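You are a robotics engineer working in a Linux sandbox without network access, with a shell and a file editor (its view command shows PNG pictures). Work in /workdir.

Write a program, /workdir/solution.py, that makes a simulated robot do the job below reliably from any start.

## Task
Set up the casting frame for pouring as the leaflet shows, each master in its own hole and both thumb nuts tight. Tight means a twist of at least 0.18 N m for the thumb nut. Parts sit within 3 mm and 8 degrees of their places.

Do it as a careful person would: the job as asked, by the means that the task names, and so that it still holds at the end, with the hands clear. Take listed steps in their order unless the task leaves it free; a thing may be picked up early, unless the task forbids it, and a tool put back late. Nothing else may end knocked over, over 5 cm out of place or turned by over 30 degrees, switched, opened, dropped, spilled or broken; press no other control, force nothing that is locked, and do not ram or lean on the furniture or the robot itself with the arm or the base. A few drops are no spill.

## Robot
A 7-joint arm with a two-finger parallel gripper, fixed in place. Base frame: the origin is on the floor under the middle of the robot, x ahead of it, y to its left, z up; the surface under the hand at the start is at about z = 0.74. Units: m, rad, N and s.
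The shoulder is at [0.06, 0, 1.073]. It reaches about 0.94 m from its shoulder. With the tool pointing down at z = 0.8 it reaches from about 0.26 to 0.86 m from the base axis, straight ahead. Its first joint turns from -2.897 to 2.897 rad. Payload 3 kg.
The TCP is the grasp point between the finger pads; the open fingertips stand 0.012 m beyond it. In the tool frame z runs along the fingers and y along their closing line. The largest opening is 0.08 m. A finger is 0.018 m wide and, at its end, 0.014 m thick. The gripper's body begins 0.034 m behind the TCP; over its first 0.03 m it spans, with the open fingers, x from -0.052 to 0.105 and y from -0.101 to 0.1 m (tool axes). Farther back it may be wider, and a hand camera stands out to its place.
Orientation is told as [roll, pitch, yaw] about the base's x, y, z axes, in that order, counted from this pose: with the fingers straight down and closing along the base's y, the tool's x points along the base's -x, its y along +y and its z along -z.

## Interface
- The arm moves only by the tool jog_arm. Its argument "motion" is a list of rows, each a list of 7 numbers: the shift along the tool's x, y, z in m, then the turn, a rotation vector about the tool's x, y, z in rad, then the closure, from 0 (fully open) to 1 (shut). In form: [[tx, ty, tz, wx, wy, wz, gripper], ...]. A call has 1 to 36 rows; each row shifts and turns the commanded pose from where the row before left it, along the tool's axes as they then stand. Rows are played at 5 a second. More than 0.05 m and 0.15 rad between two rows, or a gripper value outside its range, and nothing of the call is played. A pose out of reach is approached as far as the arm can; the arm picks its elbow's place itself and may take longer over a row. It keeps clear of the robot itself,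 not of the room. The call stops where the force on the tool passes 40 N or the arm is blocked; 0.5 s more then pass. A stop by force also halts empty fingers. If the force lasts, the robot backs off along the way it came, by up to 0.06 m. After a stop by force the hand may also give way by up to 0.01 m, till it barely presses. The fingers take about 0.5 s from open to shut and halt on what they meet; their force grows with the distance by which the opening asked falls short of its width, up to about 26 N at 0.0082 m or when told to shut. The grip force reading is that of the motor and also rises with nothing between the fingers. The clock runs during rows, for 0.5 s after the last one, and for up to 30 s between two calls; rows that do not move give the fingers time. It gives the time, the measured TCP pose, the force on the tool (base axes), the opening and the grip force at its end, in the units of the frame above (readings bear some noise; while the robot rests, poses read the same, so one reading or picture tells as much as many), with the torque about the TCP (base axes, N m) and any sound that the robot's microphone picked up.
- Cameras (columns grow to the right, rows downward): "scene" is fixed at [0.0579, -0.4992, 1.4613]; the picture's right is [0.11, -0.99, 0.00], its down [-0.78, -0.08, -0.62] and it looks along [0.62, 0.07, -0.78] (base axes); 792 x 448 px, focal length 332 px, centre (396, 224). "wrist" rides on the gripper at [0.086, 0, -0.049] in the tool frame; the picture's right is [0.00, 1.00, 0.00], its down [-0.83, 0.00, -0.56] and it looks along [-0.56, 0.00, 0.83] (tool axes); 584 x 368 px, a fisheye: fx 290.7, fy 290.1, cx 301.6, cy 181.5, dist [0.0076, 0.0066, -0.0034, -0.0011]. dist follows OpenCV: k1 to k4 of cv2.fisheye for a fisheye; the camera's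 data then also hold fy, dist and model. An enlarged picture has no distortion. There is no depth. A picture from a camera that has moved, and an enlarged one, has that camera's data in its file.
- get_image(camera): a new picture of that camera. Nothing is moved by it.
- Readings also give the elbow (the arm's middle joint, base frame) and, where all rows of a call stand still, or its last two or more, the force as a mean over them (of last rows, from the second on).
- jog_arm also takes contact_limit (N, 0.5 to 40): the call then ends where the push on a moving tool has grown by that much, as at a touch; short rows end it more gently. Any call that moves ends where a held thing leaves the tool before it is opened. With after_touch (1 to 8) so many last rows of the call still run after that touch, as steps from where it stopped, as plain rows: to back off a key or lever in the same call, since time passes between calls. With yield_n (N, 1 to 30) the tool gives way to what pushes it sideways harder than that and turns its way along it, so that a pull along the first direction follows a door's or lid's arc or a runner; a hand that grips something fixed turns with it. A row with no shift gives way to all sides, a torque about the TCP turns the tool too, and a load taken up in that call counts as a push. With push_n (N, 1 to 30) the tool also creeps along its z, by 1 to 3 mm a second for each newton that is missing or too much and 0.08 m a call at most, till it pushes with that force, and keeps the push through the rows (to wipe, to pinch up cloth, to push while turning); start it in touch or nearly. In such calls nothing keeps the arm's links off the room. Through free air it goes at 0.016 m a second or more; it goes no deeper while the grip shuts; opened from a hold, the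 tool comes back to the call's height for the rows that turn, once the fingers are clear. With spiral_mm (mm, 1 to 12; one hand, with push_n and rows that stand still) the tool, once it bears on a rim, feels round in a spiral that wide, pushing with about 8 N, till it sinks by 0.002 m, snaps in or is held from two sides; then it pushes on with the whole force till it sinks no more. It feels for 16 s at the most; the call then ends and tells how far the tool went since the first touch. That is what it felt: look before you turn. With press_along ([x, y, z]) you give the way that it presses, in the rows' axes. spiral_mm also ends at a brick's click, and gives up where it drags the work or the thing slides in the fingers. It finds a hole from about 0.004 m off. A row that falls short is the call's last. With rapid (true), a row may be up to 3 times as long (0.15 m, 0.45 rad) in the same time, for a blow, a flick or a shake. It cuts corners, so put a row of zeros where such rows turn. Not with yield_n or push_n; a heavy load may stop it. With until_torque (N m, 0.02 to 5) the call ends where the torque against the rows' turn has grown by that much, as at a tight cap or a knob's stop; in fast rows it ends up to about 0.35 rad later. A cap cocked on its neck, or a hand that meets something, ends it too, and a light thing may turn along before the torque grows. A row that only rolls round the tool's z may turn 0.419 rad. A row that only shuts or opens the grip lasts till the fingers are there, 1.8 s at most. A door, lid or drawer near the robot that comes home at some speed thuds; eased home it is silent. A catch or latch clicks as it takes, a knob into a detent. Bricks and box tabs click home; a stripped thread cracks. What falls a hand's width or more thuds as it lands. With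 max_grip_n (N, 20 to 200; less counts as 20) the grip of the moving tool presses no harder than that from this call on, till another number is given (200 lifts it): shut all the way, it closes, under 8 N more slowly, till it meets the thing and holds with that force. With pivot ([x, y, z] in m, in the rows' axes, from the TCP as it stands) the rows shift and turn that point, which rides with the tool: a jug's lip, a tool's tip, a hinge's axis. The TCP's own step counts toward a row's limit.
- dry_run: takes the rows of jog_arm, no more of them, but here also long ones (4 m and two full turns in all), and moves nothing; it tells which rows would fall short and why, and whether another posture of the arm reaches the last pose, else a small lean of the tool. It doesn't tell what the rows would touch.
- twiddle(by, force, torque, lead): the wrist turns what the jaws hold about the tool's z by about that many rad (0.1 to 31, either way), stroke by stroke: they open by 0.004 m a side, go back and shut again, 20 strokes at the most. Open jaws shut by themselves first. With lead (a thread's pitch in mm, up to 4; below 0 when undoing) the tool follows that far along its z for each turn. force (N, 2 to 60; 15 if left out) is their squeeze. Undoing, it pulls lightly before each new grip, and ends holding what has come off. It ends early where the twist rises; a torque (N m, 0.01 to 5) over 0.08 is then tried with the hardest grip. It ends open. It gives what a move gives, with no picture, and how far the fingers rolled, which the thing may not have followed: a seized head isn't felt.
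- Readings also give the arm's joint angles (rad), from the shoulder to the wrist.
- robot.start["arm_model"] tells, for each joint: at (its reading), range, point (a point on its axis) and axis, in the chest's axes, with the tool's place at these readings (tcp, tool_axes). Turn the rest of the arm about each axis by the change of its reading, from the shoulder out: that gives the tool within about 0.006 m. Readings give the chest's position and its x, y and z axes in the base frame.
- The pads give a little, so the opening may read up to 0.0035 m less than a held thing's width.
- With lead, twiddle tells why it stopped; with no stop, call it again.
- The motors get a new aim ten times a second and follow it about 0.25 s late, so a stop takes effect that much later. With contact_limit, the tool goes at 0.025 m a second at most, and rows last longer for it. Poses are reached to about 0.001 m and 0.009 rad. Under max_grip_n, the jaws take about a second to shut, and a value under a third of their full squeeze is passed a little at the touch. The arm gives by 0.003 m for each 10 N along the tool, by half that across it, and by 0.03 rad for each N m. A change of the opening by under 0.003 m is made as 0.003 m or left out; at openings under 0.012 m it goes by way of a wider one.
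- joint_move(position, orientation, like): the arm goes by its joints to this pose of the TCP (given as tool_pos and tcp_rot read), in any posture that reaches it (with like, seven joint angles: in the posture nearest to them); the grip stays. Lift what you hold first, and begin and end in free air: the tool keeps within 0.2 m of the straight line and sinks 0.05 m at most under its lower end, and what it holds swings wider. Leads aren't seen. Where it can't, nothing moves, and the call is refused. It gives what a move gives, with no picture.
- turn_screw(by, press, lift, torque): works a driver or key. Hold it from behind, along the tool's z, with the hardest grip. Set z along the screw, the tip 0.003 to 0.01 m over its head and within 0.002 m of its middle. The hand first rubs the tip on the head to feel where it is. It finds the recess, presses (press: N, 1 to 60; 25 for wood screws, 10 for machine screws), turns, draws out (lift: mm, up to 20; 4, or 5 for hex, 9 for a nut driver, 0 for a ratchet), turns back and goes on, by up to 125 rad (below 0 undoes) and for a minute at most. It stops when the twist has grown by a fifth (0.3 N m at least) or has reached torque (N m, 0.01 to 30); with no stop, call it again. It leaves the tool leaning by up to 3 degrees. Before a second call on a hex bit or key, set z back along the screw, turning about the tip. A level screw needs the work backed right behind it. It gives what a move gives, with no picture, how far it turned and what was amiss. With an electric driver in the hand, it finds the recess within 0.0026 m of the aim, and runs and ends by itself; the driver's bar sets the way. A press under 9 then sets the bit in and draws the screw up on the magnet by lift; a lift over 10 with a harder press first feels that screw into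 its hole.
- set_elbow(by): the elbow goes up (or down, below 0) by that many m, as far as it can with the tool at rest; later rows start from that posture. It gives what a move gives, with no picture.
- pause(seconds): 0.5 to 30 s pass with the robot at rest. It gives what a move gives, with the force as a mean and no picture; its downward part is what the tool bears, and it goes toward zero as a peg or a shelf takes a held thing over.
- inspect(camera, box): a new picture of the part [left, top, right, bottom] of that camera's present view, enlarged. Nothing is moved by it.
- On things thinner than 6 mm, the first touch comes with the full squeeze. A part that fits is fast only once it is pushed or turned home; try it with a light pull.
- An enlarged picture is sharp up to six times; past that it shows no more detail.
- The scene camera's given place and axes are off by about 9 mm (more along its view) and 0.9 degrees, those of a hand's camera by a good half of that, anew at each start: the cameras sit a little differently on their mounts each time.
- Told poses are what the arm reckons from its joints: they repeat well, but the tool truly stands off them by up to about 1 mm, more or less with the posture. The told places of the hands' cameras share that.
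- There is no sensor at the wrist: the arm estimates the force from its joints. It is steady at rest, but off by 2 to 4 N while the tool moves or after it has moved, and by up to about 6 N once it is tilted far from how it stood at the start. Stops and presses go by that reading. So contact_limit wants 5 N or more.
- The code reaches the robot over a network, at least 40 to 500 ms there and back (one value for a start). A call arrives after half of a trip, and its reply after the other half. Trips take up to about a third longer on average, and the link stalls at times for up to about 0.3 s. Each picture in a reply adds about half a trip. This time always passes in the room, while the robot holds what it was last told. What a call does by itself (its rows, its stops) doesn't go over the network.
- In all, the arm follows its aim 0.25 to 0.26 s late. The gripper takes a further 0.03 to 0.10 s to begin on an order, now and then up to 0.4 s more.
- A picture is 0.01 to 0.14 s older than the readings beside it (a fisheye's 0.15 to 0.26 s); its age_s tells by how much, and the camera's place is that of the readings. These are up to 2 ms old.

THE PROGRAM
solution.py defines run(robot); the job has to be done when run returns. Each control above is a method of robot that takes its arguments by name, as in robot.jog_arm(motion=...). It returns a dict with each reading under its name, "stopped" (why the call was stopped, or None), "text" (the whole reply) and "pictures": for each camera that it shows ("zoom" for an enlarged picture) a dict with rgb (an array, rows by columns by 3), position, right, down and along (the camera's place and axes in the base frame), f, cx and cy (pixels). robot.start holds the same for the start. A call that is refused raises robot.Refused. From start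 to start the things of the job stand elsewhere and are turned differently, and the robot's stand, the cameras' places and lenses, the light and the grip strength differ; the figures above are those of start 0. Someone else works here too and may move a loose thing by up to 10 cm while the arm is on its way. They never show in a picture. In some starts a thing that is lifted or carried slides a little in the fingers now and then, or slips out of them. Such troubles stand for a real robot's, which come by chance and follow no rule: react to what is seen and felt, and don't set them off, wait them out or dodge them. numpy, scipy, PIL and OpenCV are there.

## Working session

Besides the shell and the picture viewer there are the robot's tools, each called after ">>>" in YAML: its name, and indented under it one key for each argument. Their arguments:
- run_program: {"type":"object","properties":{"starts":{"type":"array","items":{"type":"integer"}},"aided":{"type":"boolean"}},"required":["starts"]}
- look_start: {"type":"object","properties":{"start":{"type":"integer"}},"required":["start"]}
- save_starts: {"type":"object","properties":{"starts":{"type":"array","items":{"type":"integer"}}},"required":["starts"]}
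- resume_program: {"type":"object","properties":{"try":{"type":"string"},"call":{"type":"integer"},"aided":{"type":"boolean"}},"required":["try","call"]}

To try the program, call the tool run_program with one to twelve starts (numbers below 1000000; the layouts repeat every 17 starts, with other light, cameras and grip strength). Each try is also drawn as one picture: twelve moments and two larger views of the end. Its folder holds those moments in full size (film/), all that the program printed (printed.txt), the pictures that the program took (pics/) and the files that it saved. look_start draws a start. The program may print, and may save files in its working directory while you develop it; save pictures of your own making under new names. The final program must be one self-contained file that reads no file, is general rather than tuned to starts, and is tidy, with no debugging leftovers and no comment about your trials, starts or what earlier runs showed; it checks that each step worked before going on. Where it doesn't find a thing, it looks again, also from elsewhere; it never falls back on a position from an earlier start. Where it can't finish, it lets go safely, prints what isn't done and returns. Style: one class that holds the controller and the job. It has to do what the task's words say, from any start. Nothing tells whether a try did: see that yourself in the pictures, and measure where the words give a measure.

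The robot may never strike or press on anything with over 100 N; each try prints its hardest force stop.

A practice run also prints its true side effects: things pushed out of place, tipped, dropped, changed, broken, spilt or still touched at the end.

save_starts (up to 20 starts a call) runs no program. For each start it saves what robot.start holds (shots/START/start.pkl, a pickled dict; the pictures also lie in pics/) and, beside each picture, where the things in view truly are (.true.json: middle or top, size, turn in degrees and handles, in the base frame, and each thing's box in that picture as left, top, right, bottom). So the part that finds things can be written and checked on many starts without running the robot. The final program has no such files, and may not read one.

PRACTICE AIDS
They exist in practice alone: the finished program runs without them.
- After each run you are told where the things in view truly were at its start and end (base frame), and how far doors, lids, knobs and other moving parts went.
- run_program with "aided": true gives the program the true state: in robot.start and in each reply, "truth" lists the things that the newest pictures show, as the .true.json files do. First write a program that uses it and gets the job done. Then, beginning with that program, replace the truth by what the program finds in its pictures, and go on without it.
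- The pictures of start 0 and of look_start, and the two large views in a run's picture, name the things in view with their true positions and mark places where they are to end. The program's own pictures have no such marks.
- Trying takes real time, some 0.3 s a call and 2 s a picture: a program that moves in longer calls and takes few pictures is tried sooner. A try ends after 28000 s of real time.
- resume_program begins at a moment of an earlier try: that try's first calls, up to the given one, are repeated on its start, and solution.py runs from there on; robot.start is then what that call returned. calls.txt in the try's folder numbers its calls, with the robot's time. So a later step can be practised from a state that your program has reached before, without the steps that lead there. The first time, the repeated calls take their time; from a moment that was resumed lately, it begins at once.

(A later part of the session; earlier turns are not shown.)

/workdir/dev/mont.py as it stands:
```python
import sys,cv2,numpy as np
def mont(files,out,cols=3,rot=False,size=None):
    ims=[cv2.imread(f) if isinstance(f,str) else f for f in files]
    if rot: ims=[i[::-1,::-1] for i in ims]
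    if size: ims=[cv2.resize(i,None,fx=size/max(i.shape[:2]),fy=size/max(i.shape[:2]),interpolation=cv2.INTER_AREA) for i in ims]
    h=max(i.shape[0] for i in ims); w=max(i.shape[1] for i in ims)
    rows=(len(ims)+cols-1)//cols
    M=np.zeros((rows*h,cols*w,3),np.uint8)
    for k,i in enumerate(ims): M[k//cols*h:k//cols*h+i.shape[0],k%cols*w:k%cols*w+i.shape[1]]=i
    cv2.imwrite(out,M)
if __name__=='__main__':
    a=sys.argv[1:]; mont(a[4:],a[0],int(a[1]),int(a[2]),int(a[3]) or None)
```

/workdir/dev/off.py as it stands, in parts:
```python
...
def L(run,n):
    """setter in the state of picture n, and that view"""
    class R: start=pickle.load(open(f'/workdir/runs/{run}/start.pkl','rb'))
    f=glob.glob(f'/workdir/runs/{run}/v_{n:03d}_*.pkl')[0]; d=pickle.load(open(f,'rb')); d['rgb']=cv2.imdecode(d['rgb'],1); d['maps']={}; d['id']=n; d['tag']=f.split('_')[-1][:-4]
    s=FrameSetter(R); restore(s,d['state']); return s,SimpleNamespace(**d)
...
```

```bash
cd /workdir/runs/010_start0; grep -n "truth thumb\|truth clamp\|^tw \|fingers rolled\|stopped:" printed.txt | cut -c1-170 | tail -42; cd ../../dev; python3 - <<'E'
from off import *
for n in (569,583,584,586,587):
    s,v=L('015_start3',n); print(n,[(t['name'][:5],t['centre'],t['tilt'],t['yaw']) for t in v.truth if 'bar' in t['name'] or 'nut' in t['name'] or 'plate' in t['name']])
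E
```

```text
107:   truth clamp bar [0.638, -0.042, 0.874] 92.0 0 [0.868, 0.88]
108:   truth clamp bar [0.638, -0.044, 0.855] 92.0 0 [0.849, 0.861]
110:   truth clamp bar [0.639, -0.044, 0.853] 92.0 0 [0.847, 0.859]
111:   truth clamp bar [0.638, -0.044, 0.853] 92.0 0 [0.847, 0.859]
115:   truth thumb nut [0.636, 0.065, 0.866] 72.0 0 [0.859, 0.873]
116:tw -> 479.5 [0.635, 0.0661, 0.8709] [-0.005, 0.002, -2.281] F [-0.4, 0.5, -0.1] T [-0.15, -0.03, 0.0] w 0.0449 0.1 None []
130:fingers rolled: 17.977
132:   truth thumb nut [0.635, 0.063, 0.863] 124.0 7 [0.854, 0.873]
133:tw -> 540.5 [0.631, 0.0657, 0.8709] [-0.009, 0.012, -2.29] F [-0.6, 0.1, -0.3] T [0.1, -0.11, 0.0] w 0.0449 0.1 None []
147:fingers rolled: 15.708
149:   truth thumb nut [0.632, 0.064, 0.864] -56.0 7 [0.855, 0.873]
150:tw -> 558.3 [0.6302, 0.0663, 0.8709] [0.009, -0.007, 0.85] F [-1.0, -0.4, 0.5] T [0.07, -0.28, -0.24] w 0.0 10.9 the grip shut on nothing []
165:fingers rolled: 0.0
167:stopped: the grip shut on nothing
168:   truth thumb nut [0.605, 0.066, 0.763] -122.0 180 [0.756, 0.77]
169:tw -> 560.5 [0.6302, 0.0663, 0.8709] [0.009, -0.007, 0.85] F [-0.9, -0.4, 0.8] T [0.06, -0.25, -0.24] w 0.0 10.7 the jaws are shut, and hold nothing []
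183:fingers rolled: 0.0
185:stopped: the jaws are shut, and hold nothing
186:   truth thumb nut [0.605, 0.066, 0.763] -122.0 180 [0.756, 0.77]
187:   truth thumb nut [0.605, 0.066, 0.763] -122.0 180 [0.756, 0.77]
191:   truth thumb nut [0.641, -0.152, 0.847] 136.0 0 [0.84, 0.854]
192:tw -> 653.5 [0.6413, -0.1514, 0.8513] [-0.012, 0.0, -2.634] F [1.3, 0.8, -0.1] T [-0.09, 0.17, -0.09] w 0.0449 0.1 None []
206:fingers rolled: 18.326
208:   truth thumb nut [0.641, -0.152, 0.844] 165.0 0 [0.837, 0.851]
209:tw -> 712.7 [0.64, -0.1513, 0.8483] [0.0, 0.004, -2.637] F [0.3, 0.4, 0.2] T [-0.01, -0.2, -0.15] w 0.0447 0.1 None []
223:fingers rolled: 15.708
225:   truth thumb nut [0.64, -0.152, 0.84] -16.0 0 [0.833, 0.847]
226:tw -> 774.3 [0.6407, -0.1508, 0.8473] [0.006, -0.002, -2.63] F [-0.8, 0.4, -0.9] T [0.05, -0.2, -0.07] w 0.0447 0.0 None []
240:fingers rolled: 15.708
242:   truth thumb nut [0.639, -0.151, 0.837] 164.0 0 [0.83, 0.844]
243:tw -> 813.0 [0.6402, -0.151, 0.8474] [0.002, -0.007, -0.548] F [-0.5, -1.0, -0.6] T [0.27, -0.11, -0.04] w 0.0451 0.1 the twist at the wrist rose to the torque asked 
257:fingers rolled: 3.7
259:stopped: the twist at the wrist rose to the torque asked for
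260:   truth thumb nut [0.639, -0.151, 0.837] 78.0 0 [0.83, 0.844]
261:   truth thumb nut [0.639, -0.151, 0.837] 78.0 0 [0.83, 0.844]
569 [('casti', [0.615, -0.086, 0.794], 0, -95.0), ('clamp', [0.615, -0.087, 0.827], 0, -95.0), ('thumb', [0.475, 0.122, 0.747], 0, 61.0), ('thumb', [0.764, -0.038, 0.747], 0, -89.0)]
583 [('casti', [0.615, -0.086, 0.794], 0, -95.0), ('clamp', [0.615, -0.087, 0.827], 0, -95.0), ('thumb', [0.475, 0.122, 0.747], 0, 61.0), ('thumb', [0.624, 0.021, 0.859], 1, 129.0)]
584 [('casti', [0.618, -0.084, 0.794], 0, -96.0), ('clamp', [0.618, -0.084, 0.833], 4, -96.0), ('thumb', [0.475, 0.122, 0.747], 0, 61.0), ('thumb', [0.629, 0.021, 0.839], 0, 122.0)]
586 [('casti', [0.618, -0.084, 0.794], 0, -96.0), ('clamp', [0.618, -0.084, 0.833], 4, -96.0), ('thumb', [0.475, 0.122, 0.747], 0, 61.0), ('thumb', [0.629, 0.021, 0.839], 0, 122.0)]
587 [('casti', [0.618, -0.084, 0.794], 0, -96.0), ('clamp', [0.618, -0.084, 0.833], 4, -96.0), ('thumb', [0.475, 0.122, 0.747], 0, 61.0), ('thumb', [0.629, 0.021, 0.839], 0, 122.0)]
```

```bash
cd /workdir && ls && wc -l src/*.py && cat build.sh && cat src/a_head.py
```

```text
__pycache__
bak
build.sh
dev
m.png
m0.png
m1.png
m2.png
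m_011_start24.png
m_011_start36.png
pics
runs
shots
solution.py
src
start0
   93 src/a_head.py
  185 src/b_shapes.py
  149 src/c_arm.py
  320 src/d_see.py
  204 src/e_survey.py
  187 src/f_plan.py
  303 src/g_job.py
 1441 total
#!/bin/sh
# ./build.sh final | dev [extra.py]
cd /workdir
if [ "$1" = final ]; then cat src/*.py > solution.py; else cat src/*.py dev/harness.py $2 > solution.py; fi
python3 -m py_compile solution.py && wc -l solution.py
"""Sets up the casting frame: masters, walls, clamp bar and thumb nuts, in the leaflet's order.

Every part is measured by fitting its shape to the wrist camera's pictures: on the table, in the
fingers and at its place. Poses are 4 x 4 matrices in m; the parts' dimensions are given in mm.
"""
from itertools import product
from types import SimpleNamespace

import cv2
import numpy as np
from scipy import ndimage
from scipy.spatial import ConvexHull, cKDTree
from scipy.spatial.transform import Rotation

MM = 1e-3
UP = np.array([0.0, 0.0, 1.0])
SHOULDER = np.array([0.06, 0.0, 0.0])
FINGERS_DOWN = np.diag([-1.0, 1.0, -1.0, 1.0])


def pose(at=(0, 0, 0), turn=(0, 0, 0)):
    """The pose with this place and rotation vector."""
    matrix = np.eye(4)
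    matrix[:3, :3] = Rotation.from_rotvec(np.array(turn, float)).as_matrix()
    matrix[:3, 3] = at
    return matrix


def upright(at, yaw):
    return pose(at, yaw * UP)


def inverse(matrix):
    return np.linalg.inv(matrix)


def carry(matrix, points):
    return np.asarray(points, float) @ matrix[:3, :3].T + matrix[:3, 3]


def shifted(matrix, by):
    return pose(by) @ matrix


def turn_of(matrix):
    return Rotation.from_matrix(matrix[..., :3, :3]).as_rotvec()


def yaw_of(matrix):
    return np.arctan2(matrix[1, 0], matrix[0, 0])


def tilt_of(matrix):
    return np.arccos(np.clip(matrix[2, 2], -1, 1))


def wrap(angle):
    return (angle + np.pi) % (2 * np.pi) - np.pi


def norm(vectors):
    return np.linalg.norm(vectors, axis=-1)


def heading(angle):
    return np.array([np.cos(angle), np.sin(angle), 0.0])


def polar(point):
    """Bearing and distance from the shoulder's upright axis."""
    x, y = point[0] - SHOULDER[0], point[1] - SHOULDER[1]
    return np.arctan2(y, x), np.hypot(x, y)


def to_course(tool):
    """A tool pose as bearing, distance, height, lean (two numbers) and roll, in which paths are drawn."""
    bearing, distance = polar(tool[:3, 3])
    local = upright((0, 0, 0), -bearing) @ tool @ FINGERS_DOWN
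    axis = np.cross(UP, local[:3, 2])
    lean = axis / max(norm(axis), 1e-9) * tilt_of(local)
    roll = yaw_of(pose(turn=-lean) @ local)
    return np.array([bearing, distance, tool[2, 3], lean[0], lean[1], wrap(roll - MID_ROLL) + MID_ROLL])


def from_course(course):
    bearing, distance, height, side, forward, roll = course
    return (upright(SHOULDER + distance * heading(bearing) + height * UP, bearing)
            @ pose(turn=(side, forward, 0)) @ upright((0, 0, 0), roll) @ FINGERS_DOWN)


MID_ROLL = 0.785
CAMERA = pose((0.086, 0, -0.049))
CAMERA[:3, :3] = np.array([[0, -0.8277, -0.5611], [1, 0, 0], [0, -0.5611, 0.8277]]) / np.hypot(0.8277, 0.5611)
```

```bash
cd /workdir && cat src/b_shapes.py
```

```text
def ball(x, y, z, *radii):
    count = 260 if max(radii) > 5 else 70
    height = (np.arange(count) + 0.5) * 2 / count - 1
    around = np.arange(count) * np.pi * (3 - np.sqrt(5))
    unit = np.c_[np.sqrt(1 - height ** 2) * np.cos(around), np.sqrt(1 - height ** 2) * np.sin(around), height]
    return (unit * radii * (1 + 1.5 / count) + [x, y, z]) * MM


def rod(*ends):
    return np.vstack([ball(*ends[:4]), ball(*ends[4:])])


def drum(*levels, x=0):
    """A round piece through these heights and radii."""
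    ring = np.array([heading(angle) for angle in np.arange(40) * np.pi / 20])
    return np.vstack([ring * radius + [x, 0, z] for z, radius in zip(levels[::2], levels[1::2])]) * MM


def block(xs, ys, zs):
    return np.array([(x, y, z) for x in xs for y in ys for z in zs]) * MM


def pair(piece, axis=0):
    return piece, piece * np.where(np.arange(3) == axis, -1, 1)


def skin(pieces, spacing):
    """Points about this far apart on the faces of convex pieces."""
    points = []
    for piece in pieces:
        for a, b, c in piece[ConvexHull(piece).simplices]:
            count = int(max(norm(b - a), norm(c - a), norm(c - b)) / spacing) + 1
            u, v = np.array(np.triu_indices(count + 1))[..., None] / count
            points.append(a + (b - a) * u + (c - a) * (1 - v))
    points = np.vstack(points)
    return points[np.unique(np.round(points / spacing), axis=0, return_index=True)[1]]


def figure(*pieces):
    """A master's origin is the end of its peg, and it faces along -y."""
    return [drum(0, 4, 1.1, 5, 6, 5), drum(6.1, 10, 16.3, 10, 17, 9.2), *pieces]


def long_wall():
    def length(x0, x1):
        return np.vstack([block((x0, x1), (-3, 3), (0, 70)), block((x0 + 1, x1 - 1), (-1.5, 1.5), (72,))])
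    return [block((-95, 95), (-3, 3), (0, 36)), length(-76.1, 76.1), *pair(length(82.9, 95))]


def short_wall():
    return [block((-61, 61), (-3, 3), (36, 72)), block((-42.1, 42.1), (-3, 3), (0, 72)),
            *pair(block((48.9, 61), (-3, 3), (0, 72)))]


def fingers(opening):
    half = opening / 2 / MM
    pad = block((-9, 9), (half, half + 14), (-6, 12))
    link = np.vstack([block((-9, 9), (half + 6, half + 14), (-6,)), block((-11, 11), (half + 12, half + 26), (-25, -34))])
    return [*pair(pad, 1), *pair(link, 1)]


def kind(colour, pieces, turns, family):
    """A sort of part. `turns` tells in how many turns about its upright axis it looks the same, 0 if in all."""
    corners = np.vstack(pieces)
    corners = corners[ConvexHull(corners).vertices]
    return SimpleNamespace(colour=colour, pieces=pieces, turns=turns, family=family, corners=corners,
                           middle=UP * corners[:, 2].max() / 2, radius=np.ptp(corners, axis=0).max() / 2,
                           small=family in ("master", "nut"), sunk=11 * MM if family == "wall" else -1,
                           skin=skin(pieces, 1.5 * MM))


KINDS = {
    "cone": kind("white", figure(drum(17, 9.1, 27.8, 4.9)), 0, "master"),
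    "pawn": kind("green", figure(
        ball(0, 0, 51.5, 7.1), ball(0, 0, 43, 7.8, 7.8, 1.5), drum(23, 7.4, 43, 3.0),
        ball(0, 0, 18, 12.5, 12.5, 6)), 0, "master"),
    "mushroom": kind("red", figure(
        ball(0, 0, 41.5, 13.1, 13.1, 6.8), drum(18, 5, 38, 3.5), ball(0, 0, 17.3, 10, 10, 1.9),
        rod(7.3, -3.9, 19.3, 1.9, 9.9, -5.3, 27.5, 1.8), ball(9.5, -5.2, 27.3, 4.1, 4.1, 2.5)), 1, "master"),
    "penguin": kind("blue", figure(
        ball(0, 0, 29.8, 10.2, 9.4, 15.8), ball(0, -0.9, 47.5, 6.8), rod(0, -6.1, 47.5, 2.1, 0, -12.4, 46.5, 0.4),
        *pair(rod(9.1, 0, 39, 2.7, 14.1, 0.7, 25.5, 1.3)), *pair(ball(4.1, -7.8, 17.5, 2.8, 4.5, 1.2)),
        ball(0, 9.6, 18.2, 3.6, 4.2, 1.9)), 1, "master"),
    "owl": kind("purple", figure(
        ball(0, 0, 31.5, 11.8, 10.5, 17.3), ball(0, -0.9, 48, 10.5, 9.1, 8.3), *pair(rod(5.6, 0, 52.2, 3, 9.1, 0, 58.5, 0.7)),
        *pair(ball(10.5, 1.2, 32.5, 2.8, 7, 11.2)), *pair(ball(4.1, -8.5, 18.2, 3.2, 3.9, 1.7)),
        rod(0, -9.1, 47.2, 1.9, 0, -11.6, 44.5, 0.5)), 1, "master"),
    "cat": kind("yellow", figure(
        ball(0, 1.9, 26.6, 9.2, 10.3, 11.1), ball(0, -1.5, 36.6, 6.5, 6.2, 8.1), ball(0, -3.4, 46.6, 6.9, 6.1, 5.8),
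        *pair(rod(3.6, -2.6, 49.3, 2.5, 5.3, -2.6, 54.8, 0.7)), *pair(rod(2.9, -5.5, 34, 2.5, 3, -7.1, 18, 2.6)),
        *pair(ball(6.6, -1.4, 18, 2.8, 7, 2.2)), rod(0, 11.6, 19, 1.5, 9.4, 10, 18.4, 1.8),
        rod(9.4, 10, 18.4, 1.8, 12.2, 0.7, 18.4, 1.8), rod(12.2, 0.7, 18.4, 1.8, 11.1, -7, 18.6, 0.6)), 1, "master"),
    "rabbit": kind("pink", figure(
        ball(0, 2.2, 24.1, 8, 10.2, 9), ball(0, -4.7, 35.1, 5.5, 6.6, 5.1), *pair(ball(2.9, -1.4, 45.1, 1.9, 1.4, 7.8)),
        ball(0, 12.8, 21.2, 2.9), *pair(rod(2.6, -6.3, 27.6, 1.6, 2.3, -7.6, 17.8, 2.1)),
        *pair(ball(5.8, -0.9, 17.9, 2.7, 8.1, 2.3))), 1, "master"),
    "long wall": kind("teal", long_wall(), 2, "wall"),
    "short wall": kind("orange", short_wall(), 2, "wall"),
    "clamp bar": kind("black", [block((-119, 119), (-10, 10), (0, 12))], 2, "bar"),
    "thumb nut": kind("yellow", [drum(0, 9, 4, 9), drum(4, 14.6, 4.6, 15.1, 13.4, 15.1, 14, 14.6)], 0, "nut"),
}

# The leaflet's steps: each part's x, y, z and turn on the plate, whose FRONT label lies towards -y.
STEPS = [
    [("cone", 54, 20, 10, 0), ("mushroom", -18, 20, 10, 0), ("penguin", -54, 20, 10, 0), ("pawn", 18, 20, 10, 0)],
    [("cone", -54, -20, 10, 0), ("rabbit", 54, -20, 10, 0), ("owl", -18, -20, 10, 0), ("cat", 18, -20, 10, 0)],
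    [("long wall", 0, 45.5, 8, 0), ("long wall", 0, -45.5, 8, 0)],
    [("short wall", 79.5, 0, 8, 90), ("short wall", -79.5, 0, 8, 90)],
    [("clamp bar", 0, 0, 80, 0)],
    [("thumb nut", -109, 0, 92, 0), ("thumb nut", 109, 0, 92, 0)],
]
PLATE_TOP, STUD_X, STUD_TOP = 16 * MM, 109 * MM, 107 * MM
PLATE = kind("grey", [block((-122, 122), (-70, 70), (0, 16))], 1, "plate")
STUDS = pair(drum(16, 4, 105, 4, 107, 2.6, x=109))
PLATE_SKIN = np.vstack([PLATE.skin, skin(STUDS, 1.5 * MM)])
LABEL = kind("label", [block((-24, 24), (-66, -54), (15.8, 16))], 1, "label")
LEAFLET = kind("grey", [carry(pose((0, 0, 2 * MM), (-np.pi / 6, 0, 0)), block((-211, 211), (0, 3), (0, 300)))], 1, "leaflet")

# The hand's points with the fingers shut, and the way each moves as they open.
FINGER = np.vstack([block(np.linspace(-wide, wide, 7), np.linspace(inner, outer, 6), (z,)) for z, wide, inner, outer in (
    (12, 9, 0, 14), (6, 9, 0, 14), (0, 9, 0, 14), (-6, 9, 0, 14), (-11, 9.5, 6, 17), (-16, 10, 8, 20), (-21, 10.5, 10, 23),
    (-25, 11, 12, 26), (-30, 11, 12, 26))])
BODY = np.vstack([
    block(np.linspace(-24, 24, 10), np.linspace(-104, 104, 41), (-34,)),
    block((-24, 24), np.linspace(-104, 104, 41), (-42, -50)),
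    block((-32, 32), np.linspace(-104, 104, 31), (-60, -75, -97)),
    block(np.linspace(-52, -28, 5), np.linspace(-20, 20, 7), (-46, -65, -83)),
    block(np.linspace(32, 85, 9), (-12, 0, 12), (-75,)),
    *[block((x,), np.linspace(-12, 12, 5), (z,)) for x, z in ((79, -66), (89, -60), (99, -53), (106, -63), (112, -74))],
    drum(-115, 46, -150, 60, -200, 60)])
HAND = np.vstack([*pair(FINGER, 1), BODY])
HAND_TRAVEL = np.outer(np.repeat([0.5, -0.5, 0], [len(FINGER), len(FINGER), len(BODY)]), [0, 1, 0])
WRIST = ball(0, 0, 0, 60)[:130:2]

# The survey's map of the table.
CELL = 4 * MM
GRID = np.stack(np.meshgrid(np.arange(-0.5, 1.1, CELL), np.arange(-1.05, 1.05, CELL), [0]), -1)[:, :, 0]


def plate_edges():
    """Points on the edges of the plate's top faces, with the directions that lead off those faces."""
    marks = []

    def rectangle(x0, x1, y0, y1, sign=1):
        for side, x, y in (-sign, x0, y0), (sign, x1, y1):
            marks.extend((u, y, 0, side) for u in np.linspace(x0 + 3, x1 - 3, int(x1 - x0) // 6))
            marks.extend((x, v, side, 0) for v in np.linspace(y0 + 3, y1 - 3, int(y1 - y0) // 5))

    for xs in (-121, -83.5), (-75.5, 75.5), (83.5, 121):
        for ys in (-69, -49.5), (-41.5, 41.5), (49.5, 69):
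            rectangle(*xs, *ys)
    rectangle(-24, 24, -66, -54, -1)
    for _, x, y, _, _ in STEPS[0] + STEPS[1]:
        marks.extend((x + 6.1 * u, y + 6.1 * v, -u, -v) for u, v, _ in map(heading, np.arange(16) * np.pi / 8))
    marks = np.array(marks)
    return np.c_[marks[:, :2] * MM, np.full(len(marks), PLATE_TOP)], np.c_[marks[:, 2:], np.zeros(len(marks))]


PLATE_EDGES, PLATE_EDGE_NORMALS = plate_edges()

# Ranges of hue (degrees), saturation, and brightness as a share of the table's.
COLOURS = {
    "wood": (25, 50, 0.22, 0.6, 0.15, 9), "yellow": (28, 60, 0.66, 1, 0.2, 9), "orange": (8, 26, 0.62, 1, 0.15, 9),
    "red": (348, 367, 0.6, 1, 0.15, 9), "pink": (320, 358, 0.28, 0.62, 0.3, 9), "purple": (248, 305, 0.28, 1, 0.1, 9),
    "blue": (208, 242, 0.36, 1, 0.12, 9), "teal": (162, 198, 0.42, 1, 0.1, 9), "green": (75, 145, 0.33, 1, 0.1, 9),
    "grey": (0, 360, 0, 0.22, 0.35, 9), "white": (0, 360, 0, 0.26, 0.8, 9), "black": (0, 360, 0, 0.6, 0, 0.33),
    "label": (340, 375, 0.22, 1, 0.3, 9),
}
WOOD_RATIOS = np.array([1.145, 1.0, 0.712])

SURVEY_RINGS = (0.5, 0.22), (0.66, 0.1)
PITCHES = 0, -12, 12, -24, 24, -35, 35, -45, 45, -57, 57, -70, 70, -90, 90, -115, 115, -135, 135
GRIP, TIGHT = 26, 0.35
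RELEASE, RAKE, UPRIGHT_REACH = 7 * MM, 60 * MM, 0.78

# How far over its seat a part first meets the frame, how far over it it may be let go, and the push (N) it may get.
INSERTIONS = {"master": (6 * MM, 2.5 * MM, 11), "long wall": (8 * MM, 3 * MM, 12), "short wall": (72 * MM, 3 * MM, 12),
              "clamp bar": (27 * MM, 4 * MM, 10), "thumb nut": (15 * MM, 11 * MM, 7)}
# Where to try next, along the tool's level x and y, when a part is stopped at its entry.
ASIDE = np.array([(0, 0), (0, 0), (1, 0), (-1, 0), (0, 0.8), (0, -0.8), (2, 0), (-2, 0), (1, 1.5), (-1, -1.5)]) * MM
# How far (mm, degrees) a part may sit off its grasp, along and about the tool's axes: as a rule, and once it has slid.
IN_HAND_SPREADS = {True: ((0.35, 0.6, 0.25, 3, 2.5, 3), (6, 1, 9, 8, 15, 8)),
                   False: ((0.3, 0.1, 0.2, 0.1, 0.5, 0.15), (6, 0.1, 6, 0.1, 6, 0.15))}
```

```bash
cd /workdir && cat src/c_arm.py
```

```text
class Setback(Exception):
    """A move or a check went wrong, and the part has to be taken up anew."""


class Unfinished(Exception):
    """The job can't go on."""


class FrameSetter:
    """The controller and the job."""

    def __init__(self, robot):
        self.robot = robot
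        self.reading = robot.start
        self.closure = 0.0
        self.offset = np.zeros(6)
        self.mount = np.eye(4)
        self.gains = np.ones(3, np.float32)
        self.table = 0.74
        self.plate = self.leaflet = self.bare = self.raised = None
        self.parts = [SimpleNamespace(name=name, kind=KINDS[name], step=step, pose=None, done=False,
                                      place=upright(np.array(at) * MM, np.radians(turn)))
                      for step, places in enumerate(STEPS) for name, *at, turn in places]
        self.held = self.in_hand = self.gripped = self.contact = None
        self.plate_drawn = 0.0
        self.known_grasps = {}
        self.lens = self.make_view(robot.start["pictures"]["wrist"])

    # ---- The arm

    def told_pose(self):
        turn = Rotation.from_euler("xyz", self.reading["tcp_rot"]).as_rotvec()
        return pose(self.reading["tool_pos"], turn) @ FINGERS_DOWN

    def tool(self):
        """The tool's pose in the frame in which the wrist camera's place is told."""
        tool = self.told_pose()
        tool[:3, :3] = pose(turn=self.offset[3:])[:3, :3] @ tool[:3, :3]
        return shifted(tool, self.offset[:3])

    def jog(self, path, step=0.045, rest=0, **options):
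        """Goes through these poses in straight lines. Tells why it was stopped, or None."""
        rows, here = [], self.tool()
        for goal in path:
            move = inverse(here) @ goal
            shift, turn = move[:3, 3], turn_of(move)
            count = int(max(1, np.ceil(norm(shift) / step), np.ceil(norm(turn) / min(0.14, 12 * step))))
            for row in range(count):
                along = pose(turn=turn * row / count)[:3, :3].T @ shift / count
                rows.append([*map(float, along), *map(float, turn / count), self.closure])
            here = goal
        rows += [[0.0] * 6 + [self.closure]] * rest
        for first in range(0, len(rows), 36):
            self.reading = self.robot.jog_arm(motion=rows[first:first + 36], **options)
            if self.reading["stopped"]:
                break
        return self.reading["stopped"]

    def set_opening(self, opening, **options):
        self.closure = float(np.clip(1 - opening / 0.08, 0, 1))
        self.jog([], rest=1, **options)

    def chain(self, angles):
        """Tool places and axes, and the joints' axes and points, for rows of joint angles."""
        model = self.robot.start["arm_model"]
        axes, origin = np.tile(np.eye(3), (len(angles), 1, 1)), np.tile(self.robot.start["chest position"], (len(angles), 1))
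        joint_axes, joint_points = [], []
        for joint, (axis, point, at) in enumerate(zip(model["axis"], np.array(model["point"]), model["at"])):
            axis = np.array(axis) / norm(axis)
            joint_axes.append(axes @ axis)
            joint_points.append(axes @ point + origin)
            axes = axes @ Rotation.from_rotvec(np.outer(angles[:, joint] - at, axis)).as_matrix()
            origin = joint_points[-1] - axes @ point
        return (axes @ np.array(model["tcp"]) + origin, axes @ np.array(model["tool_axes"]).T,
                np.stack(joint_axes, 1), np.stack(joint_points, 1))

    def postures(self, tools):
        """Joint angles for these tool poses, and which of the poses are within easy reach."""
        tools = np.array(tools)
        limits = np.array(self.robot.start["arm_model"]["range"]) + [0.15, -0.15]
        limits[3, 0] = 0.68
        usual = np.array([[course[0], 0.4, 0, 1.9, 0, 0.8, -course[5]] for course in map(to_course, tools)])
        angles = np.clip(usual, *limits.T)
        free = np.ones(angles.shape)
        for _ in range(40):
            place, axes, joint_axes, joint_points = self.chain(angles)
            error = np.c_[tools[:, :3, 3] - place, 0.3 * turn_of(tools[:, :3, :3] @ axes.transpose(0, 2, 1))]
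            rates = np.concatenate([np.cross(joint_axes, place[:, None] - joint_points), 0.3 * joint_axes], 2)
            rates *= free[..., None]
            step = (rates @ np.linalg.solve(rates.transpose(0, 2, 1) @ rates + 2e-4 * np.eye(6), error[..., None]))[..., 0]
            wanted = angles + step / np.maximum(1, np.abs(step).max(1, keepdims=True) / 0.3)
            angles = np.clip(wanted, *limits.T)
            free = np.where(angles == wanted, 1.0, 0.3)
        return angles, (norm(error) < 0.7 * MM) & (np.abs(angles[:, 2]) < 0.7)

    # ---- Pictures

    def make_view(self, picture):
        told = pose(picture["position"])
        left, _, right = np.linalg.svd(np.array([picture["right"], picture["down"], picture["along"]]).T)
        told[:3, :3] = left @ right
        return SimpleNamespace(rgb=picture["rgb"], told=told, tool=told @ inverse(CAMERA), opening=self.reading["width"],
                               focal=np.array([picture["f"], picture.get("fy", picture["f"])]), dist=picture.get("dist"),
                               centre=np.array([picture["cx"], picture["cy"]]), maps={})

    def snap(self, point=None, radius=None):
        """A wrist picture: the whole of it, or enlarged to this radius around a point."""
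        if point is None:
            view = self.make_view(self.robot.get_image(camera="wrist")["pictures"]["wrist"])
        else:
            self.lens.told = self.tool() @ CAMERA
            size = np.array(self.lens.rgb.shape[1::-1])
            half = np.clip(self.lens.focal[0] * np.arctan(radius / norm(point - self.lens.told[:3, 3])), 48, 165)
            middle = np.clip(self.project(self.lens, point), half, size - half)
            box = [int(edge) for edge in (*(middle - half), *(middle + half))]
            view = self.make_view(self.robot.inspect(camera="wrist", box=box)["pictures"]["zoom"])
        told = self.told_pose()
        seen = np.r_[view.tool[:3, 3] - told[:3, 3], turn_of(view.tool @ inverse(told))]
        self.offset += 0.4 * (seen - self.offset)
        return view

    def camera(self, view):
        return view.told @ self.mount

    def project(self, view, points):
        camera = self.camera(view)
        local = (np.asarray(points) - camera[:3, 3]) @ camera[:3, :3]
        if view.dist is None:
            return view.centre + view.focal * local[..., :2] / np.maximum(local[..., 2:], 1e-3)
        radius = norm(local[..., :2])[..., None] + 1e-12
        angle = np.arctan2(radius, local[..., 2:])
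        bent = angle * np.polyval([*view.dist[::-1], 1], np.minimum(angle, 1.4) ** 2)
        return view.centre + view.focal * local[..., :2] * bent / radius

    def rays(self, view, pixels):
        flat = (np.asarray(pixels, float) - view.centre) / view.focal
        if view.dist is not None:
            bent = angle = norm(flat)[..., None] + 1e-12
            for _ in range(5):
                angle = bent / np.polyval([*view.dist[::-1], 1], angle ** 2)
            flat = flat * np.tan(np.minimum(angle, 1.5)) / bent
        local = np.concatenate([flat, np.ones_like(flat[..., :1])], -1)
        return local / norm(local)[..., None] @ self.camera(view)[:3, :3].T

    def on_level(self, view, pixels, height):
        origin, rays = self.camera(view)[:3, 3], self.rays(view, pixels)
        return origin + rays * (height - origin[2]) / np.minimum(rays[..., 2:], -1e-3)
```

```bash
cd /workdir && cat src/d_see.py
```

```text
    def balance(self, views):
        """Takes the camera's colour cast from the table's wood."""
        colours = np.vstack([view.rgb[::4, ::4].reshape(-1, 3) for view in views]) + 1.0
        ratios = colours / colours[:, 1:2]
        wood = (np.abs(np.log(ratios / WOOD_RATIOS)) < [0.15, 1, 0.2]).all(1) & (colours[:, 1] > 40)
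        if wood.any():
            self.gains = (WOOD_RATIOS / np.median(ratios[wood], 0)).astype(np.float32)

    def smooth(self, view):
        if "smooth" not in view.maps:
            view.maps["smooth"] = cv2.GaussianBlur(view.rgb.astype(np.float32), (0, 0), 0.8) * self.gains
        return view.maps["smooth"]

    def colour(self, view, name):
        """1 where the picture has this colour, else 0."""
        if "tones" not in view.maps:
            hue, saturation, value = cv2.split(cv2.cvtColor(self.smooth(view), cv2.COLOR_RGB2HSV))
            wood = (hue > 28) & (hue < 46) & (saturation > 0.28) & (saturation < 0.55)
            view.maps["tones"] = hue, saturation, value / (np.median(value[wood]) if wood.mean() > 0.03 else 150)
        if name not in view.maps:
            hue, saturation, value = view.maps["tones"]
            first, last, dull, rich, dark, bright = COLOURS[name]
            view.maps[name] = (((hue - first) % 360 <= last - first) & (saturation >= dull) & (saturation <= rich)
                               & (value >= dark) & (value <= bright)).astype(np.uint8)
        return view.maps[name]

    @staticmethod
    def read(image, pixels):
        pixels = np.asarray(pixels, np.float32)
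        return cv2.remap(image, pixels[..., 0], pixels[..., 1], cv2.INTER_LINEAR, borderMode=cv2.BORDER_REPLICATE)

    @staticmethod
    def look_up(image, pixels, beyond):
        column, row = np.moveaxis(np.round(np.clip(pixels, -9, 9999)).astype(int), -1, 0)
        inside = (column >= 0) & (row >= 0) & (column < image.shape[1]) & (row < image.shape[0])
        return np.where(inside, image[row * inside, column * inside], beyond)

    def metres_per_pixel(self, view, points):
        return norm(points - self.camera(view)[:3, 3]) / view.focal[0]

    def outline(self, view, pieces, placed):
        """A shape's silhouette, with points on its rim (in the shape's frame), their pixels and outward normals."""
        mask = np.zeros(view.rgb.shape[:2], np.uint8)
        to_camera = inverse(self.camera(view)) @ placed
        rims = [(np.zeros((0, 3)), np.zeros((0, 2)), np.zeros((0, 2)))]
        for piece in pieces:
            local = carry(to_camera, piece)
            if local[:, 2].min() < 0.01:
                continue
            flat = (local[:, :2] / local[:, 2:] * view.focal).astype(np.float32)
            loop = cv2.convexHull(flat, returnPoints=False)[:, 0]
            loop = np.r_[loop, loop[0]]
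            run = np.r_[0, np.cumsum(norm(np.diff(flat[loop], axis=0)))]
            stops = np.linspace(0, run[-1], int(np.clip(run[-1] / 3, 12, 500)), endpoint=False)
            points = np.stack([np.interp(np.r_[stops, run[:-1]], run, column) for column in piece[loop].T], 1)
            pixels = np.clip(self.project(view, carry(placed, points)), -3000, 3000)
            cv2.fillPoly(mask, [np.round(pixels[np.argsort(np.r_[stops, run[:-1]])] * 16).astype(np.int32)], 1, shift=4)
            points, pixels = points[:len(stops)], pixels[:len(stops)]
            along = np.roll(pixels, -1, 0) - np.roll(pixels, 1, 0)
            rims.append((points, pixels, along[:, ::-1] * [1, -1] / (norm(along)[:, None] + 1e-9)))
        points, pixels, normals = map(np.vstack, zip(*rims))
        outer = self.look_up(mask, pixels + 2 * normals, 1) == 0
        return mask, points[outer], pixels[outer], normals[outer]

    def hand_cover(self, view):
        if "hand" not in view.maps:
            mask = self.outline(view, [*fingers(view.opening), block((-24, 24), (-104, 104), (-50, -34))], view.tool)[0]
            mask = cv2.dilate(mask, np.ones((int(view.focal[0] / 45) | 1,) * 2))
            if view.dist is not None:
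                rows, columns = np.indices(mask.shape)
                mask[np.hypot(columns - view.centre[0], rows - view.centre[1]) > 0.98 * view.focal[0]] = 1
            view.maps["hand"] = mask
        return view.maps["hand"]

    def cover(self, view, behind, subject=None):
        """The pixels in which the hand, or something known that stands before this point, is in the way."""
        mask, eye = self.hand_cover(view).copy(), self.camera(view)[:3, 3]
        things = [(part.kind.pieces, part.pose, part.kind.corners) for part in self.parts
                  if part is not subject and part.pose is not None]
        if self.plate is not None:
            things += [([stud], self.plate, stud) for stud in STUDS]
        for pieces, placed, corners in things:
            if behind is None or norm(carry(placed, corners.mean(0)) - eye) < norm(behind - eye):
                mask |= cv2.dilate(self.outline(view, pieces, placed)[0], np.ones((5, 5)))
        return mask

    # ---- Fitting shapes to pictures

    @staticmethod
    def peak_offset(strength, index):
        rows = np.arange(len(index))
        index = np.clip(index, 1, strength.shape[1] - 2)
        before, at, after = (strength[rows, index + step] for step in (-1, 0, 1))
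        return index + np.clip(0.5 * (after - before) / np.maximum(2 * at - before - after, 1e-6), -1, 1)

    def match_rim(self, view, shape, placed, hidden, reach, by_colour):
        """Pairs the points on a part's rim with the picture's nearest edges, of its colour or of any kind."""
        _, points, pixels, normals = self.outline(view, shape.pieces, placed)
        clear = (self.look_up(hidden, pixels + 3 * normals, 1) | self.look_up(hidden, pixels - 3 * normals, 1)) == 0
        clear &= points[:, 2] > shape.sunk
        points, pixels, normals = points[clear], pixels[clear], normals[clear]
        if len(points) < 5:
            return None
        scale = self.metres_per_pixel(view, carry(placed, points))
        span = max(reach / np.median(scale), 2.5)
        steps = np.linspace(-span - 2, span + 2, 31)
        line = pixels[:, None] + steps[:, None] * normals[:, None]
        if by_colour:
            profile = self.read(self.colour(view, shape.colour).astype(np.float32), line)
            strength, least = -ndimage.gaussian_filter1d(profile, 2, axis=1, order=1, mode="nearest"), 0.08
        else:
            strength, least = norm(np.gradient(self.read(self.smooth(view), line), steps, axis=1)), 3.0
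        index = (strength * np.exp(-0.5 * (steps / span) ** 2)).argmax(1)
        found = (strength[np.arange(len(index)), index] > least) & (index > 0) & (index < 30)
        offsets = steps[0] + self.peak_offset(strength, index) * (steps[1] - steps[0])
        return SimpleNamespace(view=view, points=points[found], normals=normals[found], scale=scale[found], tried=len(points),
                               edges=(pixels + offsets[:, None] * normals)[found])

    def misfit(self, matches, placed):
        return np.concatenate([((self.project(match.view, carry(placed, match.points)) - match.edges) * match.normals).sum(1)
                               * match.scale for match in matches])

    def solve(self, matches, model, values, spreads, reach):
        """Moves the values that `model` turns into a pose so that the matches fit, as far as their spreads allow."""
        if not matches:
            return values
        noise = np.concatenate([0.12 * MM + 0.25 * match.scale for match in matches])
        share = np.concatenate([np.full(len(match.points), 20 / max(match.tried, 60)) for match in matches])
        for _ in range(3):
            misfit = self.misfit(matches, model(values))
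            slopes = np.stack([self.misfit(matches, model(values + 1e-5 * unit)) - misfit for unit in np.eye(len(values))], 1) / 1e-5
            weights = share / noise ** 2 / (1 + (misfit / (noise + 0.3 * reach)) ** 2) ** 2
            values = values - np.linalg.solve(slopes.T @ (slopes * weights[:, None]) + np.diag(spreads ** -2.0),
                                              slopes.T @ (weights * misfit) + values / spreads ** 2)
        return values

    def agreement(self, matches, placed):
        """The share of the visible edge that the pictures confirm."""
        if not matches:
            return 0.0
        tolerance = np.concatenate([0.3 * MM + 0.5 * match.scale for match in matches])
        return np.exp(-0.5 * (self.misfit(matches, placed) / tolerance) ** 2).sum() / sum(match.tried for match in matches)

    def fit(self, shape, views, covers, start, spreads, frame=None, coarse=(10, 5, 2.5)):
        """Refines a part's pose. The spreads (mm, degrees) tell how far it may be off along and about the frame's axes."""
        frame = pose(start[:3, 3]) if frame is None else frame
        spreads = np.r_[np.array(spreads[:3]) * MM, np.radians(spreads[3:])]

        def model(values):
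            return frame @ pose(values[:3], values[3:]) @ inverse(frame) @ start

        values = np.zeros(6)
        for reach, by_colour in [(reach * MM, True) for reach in coarse] + [(1.5 * MM, False), (0.7 * MM, False), (0.7 * MM, False)]:
            matches = [self.match_rim(view, shape, model(values), hidden, reach, by_colour) for view, hidden in zip(views, covers)]
            matches = [match for match in matches if match]
            values = self.solve(matches, model, values, spreads, reach)
        placed = model(values)
        return placed, self.agreement(matches, placed) * min(1, self.filling(shape, views, covers, placed) / 0.7)

    def filling(self, shape, views, covers, placed):
        """The share of a part's visible silhouette that has its colour."""
        coloured = visible = 0
        for view, hidden in zip(views, covers):
            inside = self.outline(view, shape.pieces, placed)[0] > hidden
            coloured += self.colour(view, "grey" if shape.colour == "white" else shape.colour)[inside].sum()
            visible += inside.sum()
        return coloured / max(visible, 1)

    def guess_poses(self, shape, views, covers, point):
        """Poses in which a part would touch the planes that graze the patches of its colour around this point."""
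        normals, levels = [], []
        for view, hidden in zip(views, covers):
            patch = cv2.morphologyEx(self.colour(view, shape.colour) & ~hidden, cv2.MORPH_OPEN, np.ones((2, 2)))
            labels = cv2.connectedComponents(patch)[1]
            rows, columns = np.nonzero(labels)
            away = norm(np.c_[columns, rows] - self.project(view, point)) * self.metres_per_pixel(view, point)
            near = labels[rows, columns][away < shape.radius]
            if len(near) < 20:
                continue
            pixels = np.c_[columns, rows][(labels[rows, columns] == np.bincount(near).argmax()) & (away < 2.2 * shape.radius)]
            for way in map(heading, np.arange(20) * np.pi / 10):
                extreme = pixels[(pixels @ way[:2]).argmax()]
                if not self.look_up(hidden, extreme + 3 * way[:2], 1):
                    normal = np.cross(*self.rays(view, [extreme, extreme + [way[1], -way[0]]]))
                    normals.append(normal / norm(normal))
                    levels.append(normals[-1] @ self.camera(view)[:3, 3])
        if len(normals) < 20:
            return []
        normals = np.array(normals)
        turns = self.attitudes(shape)
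        room = levels - (np.einsum("hij,ki->hkj", turns, normals) @ shape.corners[::len(shape.corners) // 250 + 1].T).max(2)
        weights = np.ones(room.shape)
        for _ in range(4):
            places = np.linalg.solve(np.einsum("hk,ki,kj->hij", weights, normals, normals) + 1e-6 * np.eye(3),
                                     ((weights * room) @ normals)[..., None])[..., 0]
            errors = np.abs(places @ normals.T - room)
            weights = 1 / (1 + errors / MM)
        guesses = []
        for best in np.argsort(np.minimum(errors, 4 * MM).mean(1))[:150]:
            guess = pose(places[best], turn_of(turns[best]))
            if len(guesses) < 5 and all(self.turn_between(shape, guess, other) > 0.6 for other in guesses):
                guesses.append(guess)
        return guesses

    @staticmethod
    def attitudes(shape):
        spins = np.arange(0, 360 // shape.turns, 20) if shape.turns else [0]
        angles = [(way, tilt, spin) for tilt in (0, 35, 60, 80, 100, 180) for spin in spins
                  for way in (np.arange(0, 360, 20) if tilt % 180 else (0, 10))]
        return Rotation.from_euler("ZXZ", angles, degrees=True).as_matrix()

    @staticmethod
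    def nearest_twin(shape, wanted, actual):
        """Of the poses that look the same as the wanted one, the one that is turned most like the actual one."""
        between = inverse(wanted) @ actual
        spin = np.arctan2(between[1, 0] - between[0, 1], between[0, 0] + between[1, 1])
        if shape.turns:
            spin = np.round(spin * shape.turns / (2 * np.pi)) * 2 * np.pi / shape.turns
        return wanted @ upright((0, 0, 0), spin)

    def turn_between(self, shape, one, other):
        return norm(turn_of(inverse(self.nearest_twin(shape, one, other)) @ other))

    def fit_anew(self, shape, views, point, subject=None, remembered=()):
        """The pose that suits the pictures best, however the part stands or lies, and how well it suits them."""
        covers = [self.cover(view, point, subject) for view in views]
        spreads = (9, 9, 9, 9, 9, 20) if shape.small else (9, 9, 3, 1.5, 1.5, 5)
        starts = [pose((*point[:2], self.table)), *self.guess_poses(shape, views, covers, point)] if shape.small else []
        fits = [self.fit(shape, views, covers, start, spreads) for start in starts]
        for start, coarse in product(remembered, [(10, 5, 2.5), ()]):
            fits.append(self.fit(shape, views, covers, start, spreads if coarse else (2, 2, 2, 3, 3, 5), coarse=coarse))
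        placed, score = max(fits, key=lambda fit: fit[1])
        if shape.turns == 1:
            spun = [self.fit(shape, views, covers, placed @ upright((0, 0, 0), spin), spreads, coarse=(4, 3))
                    for spin in np.arange(1, 8) * np.pi / 4]
            placed, score = max([(placed, score), *spun], key=lambda fit: fit[1])
        if tilt_of(placed) < 0.06 and abs(placed[2, 3] - self.table) < 2 * MM:
            standing = upright((*carry(placed, shape.middle)[:2], self.table), yaw_of(placed))
            placed, score = self.fit(shape, views, covers, standing, (9, 9, 0.1, 0.1, 0.1, 20), coarse=())
        return placed, score

    # ---- The plate

    def search_plate(self, view, hidden, plate):
        """The plate's pose within 2 cm and 4 degrees of this one that lays its edges on the picture's."""
        across, down = np.meshgrid(np.arange(-145, 146), np.arange(-93, 94))
        level = np.stack([across * MM, down * MM, np.full(across.shape, PLATE_TOP)], -1)
        pixels = self.project(view, carry(plate, level))
        image, clear = self.read(self.smooth(view), pixels), self.look_up(hidden, pixels, 1) == 0
        slopes = [ndimage.gaussian_filter(np.minimum(norm(np.gradient(image, axis=axis)), 15) * clear, 0.8) for axis in (1, 0)]
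        slopes = [(slope - ndimage.uniform_filter(slope, 15)).astype(np.float32) for slope in slopes]
        best = (-np.inf, plate)
        for yaw in np.radians(np.arange(-4, 4.1, 0.8)):
            columns, rows = np.round(carry(upright((0, 0, 0), yaw), PLATE_EDGES)[:, :2].T / MM + [[127], [78]]).astype(int)
            total = 0
            for axis, slope in enumerate(slopes):
                template = np.zeros((157, 255), np.float32)
                template[rows, columns] = PLATE_EDGE_NORMALS[:, axis] ** 2
                total = total + cv2.matchTemplate(slope, template, cv2.TM_CCORR)
            _, score, _, (column, row) = cv2.minMaxLoc(total)
            if score > best[0]:
                best = score, plate @ upright(((column - 18) * MM, (row - 15) * MM, 0), yaw)
        return best[1]

    def match_plate(self, view, hidden, plate, reach):
        """Pairs the plate's edge points with the first edge that is met on the way off the flat top."""
        steps = np.linspace(-reach - 0.4 * MM, reach + 0.4 * MM, 33)
        sideways = np.cross(PLATE_EDGE_NORMALS, UP)
        lines = PLATE_EDGES[:, None] + steps[:, None] * PLATE_EDGE_NORMALS[:, None]
        pixels = self.project(view, carry(plate, lines))
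        along = self.project(view, carry(plate, PLATE_EDGES + 0.5 * MM * sideways)) - pixels[:, 16]
        profile = sum(self.read(self.smooth(view), pixels + side * along[:, None]) for side in (-2, -1, 0, 1, 2)) / 5
        strength = norm(np.gradient(profile, axis=1)) / (norm(pixels[:, 17] - pixels[:, 16])[:, None] + 1e-6)
        peaks = ((strength[:, 1:-1] >= strength[:, :-2]) & (strength[:, 1:-1] > strength[:, 2:])
                 & (strength[:, 1:-1] > np.maximum(3.5, 0.4 * strength.max(1, keepdims=True))))
        offsets = steps[0] + self.peak_offset(strength, peaks.argmax(1) + 1) * (steps[1] - steps[0])
        edges = self.project(view, carry(plate, PLATE_EDGES + offsets[:, None] * PLATE_EDGE_NORMALS))
        clear = (self.look_up(hidden, pixels[:, ::8], 1) == 0).all(1)
        found = clear & peaks.any(1)
        return SimpleNamespace(view=view, points=PLATE_EDGES[found], edges=edges[found], tried=max(clear.sum(), 40),
                               normals=(along[:, ::-1] * [1, -1] / (norm(along)[:, None] + 1e-9))[found],
                               scale=self.metres_per_pixel(view, carry(plate, PLATE_EDGES[found])))

    def fit_plate(self, views, start, spreads=(9, 9, 0.15, 0.02, 0.02, 5)):
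        """The plate's pose in these pictures, how well it suits them, and the matches."""
        covers = [self.cover(view, None) for view in views]
        start = self.search_plate(views[0], covers[0], start)
        spreads = np.r_[np.array(spreads[:3]) * MM, np.radians(spreads[3:])]
        values = np.zeros(6)
        for reach in 1.8 * MM, 1.2 * MM, 0.9 * MM:
            matches = [self.match_plate(view, hidden, start @ pose(values[:3], values[3:]), reach) for view, hidden in zip(views, covers)]
            values = self.solve(matches, lambda moved: start @ pose(moved[:3], moved[3:]), values, spreads, 0.5 * reach)
        plate = start @ pose(values[:3], values[3:])
        return plate, self.agreement(matches, plate) * min(1, self.filling(PLATE, views, covers, plate) / 0.7), matches

    def calibrate(self, views):
        """Finds how the wrist camera really sits, from pictures of the plate taken from several sides."""
        fits = [self.fit_plate([view], self.plate, (9, 9, 9, 1.5, 1.5, 5)) for view in views]
        matches = [fit[2][0] for fit in fits if fit[1] > 0.3]
        if len(matches) < 3:
            return False
        start, values = self.plate, np.zeros(12)
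        spreads = np.r_[20 * MM, 20 * MM, 4 * MM, 1e-3, 1e-3, 0.1, [8 * MM] * 3, [0.015] * 3]

        def model(values):
            self.mount = pose(values[6:9], values[9:])
            return start @ pose(values[:3], values[3:6])

        for reach in 40 * MM, 10 * MM, 2 * MM:
            values = self.solve(matches, model, values, spreads, reach)
        for reach in 1.5 * MM, 1.0 * MM, 0.9 * MM:
            self.plate = model(values)
            for view in views:
                view.maps.pop("hand", None)
            matches = [self.match_plate(view, self.cover(view, None), self.plate, reach) for view in views]
            values = self.solve(matches, model, values, spreads, 0.5 * reach)
        self.plate = model(values)
        self.table = self.plate[2, 3]
        return self.agreement(matches, self.plate) > 0.35
```

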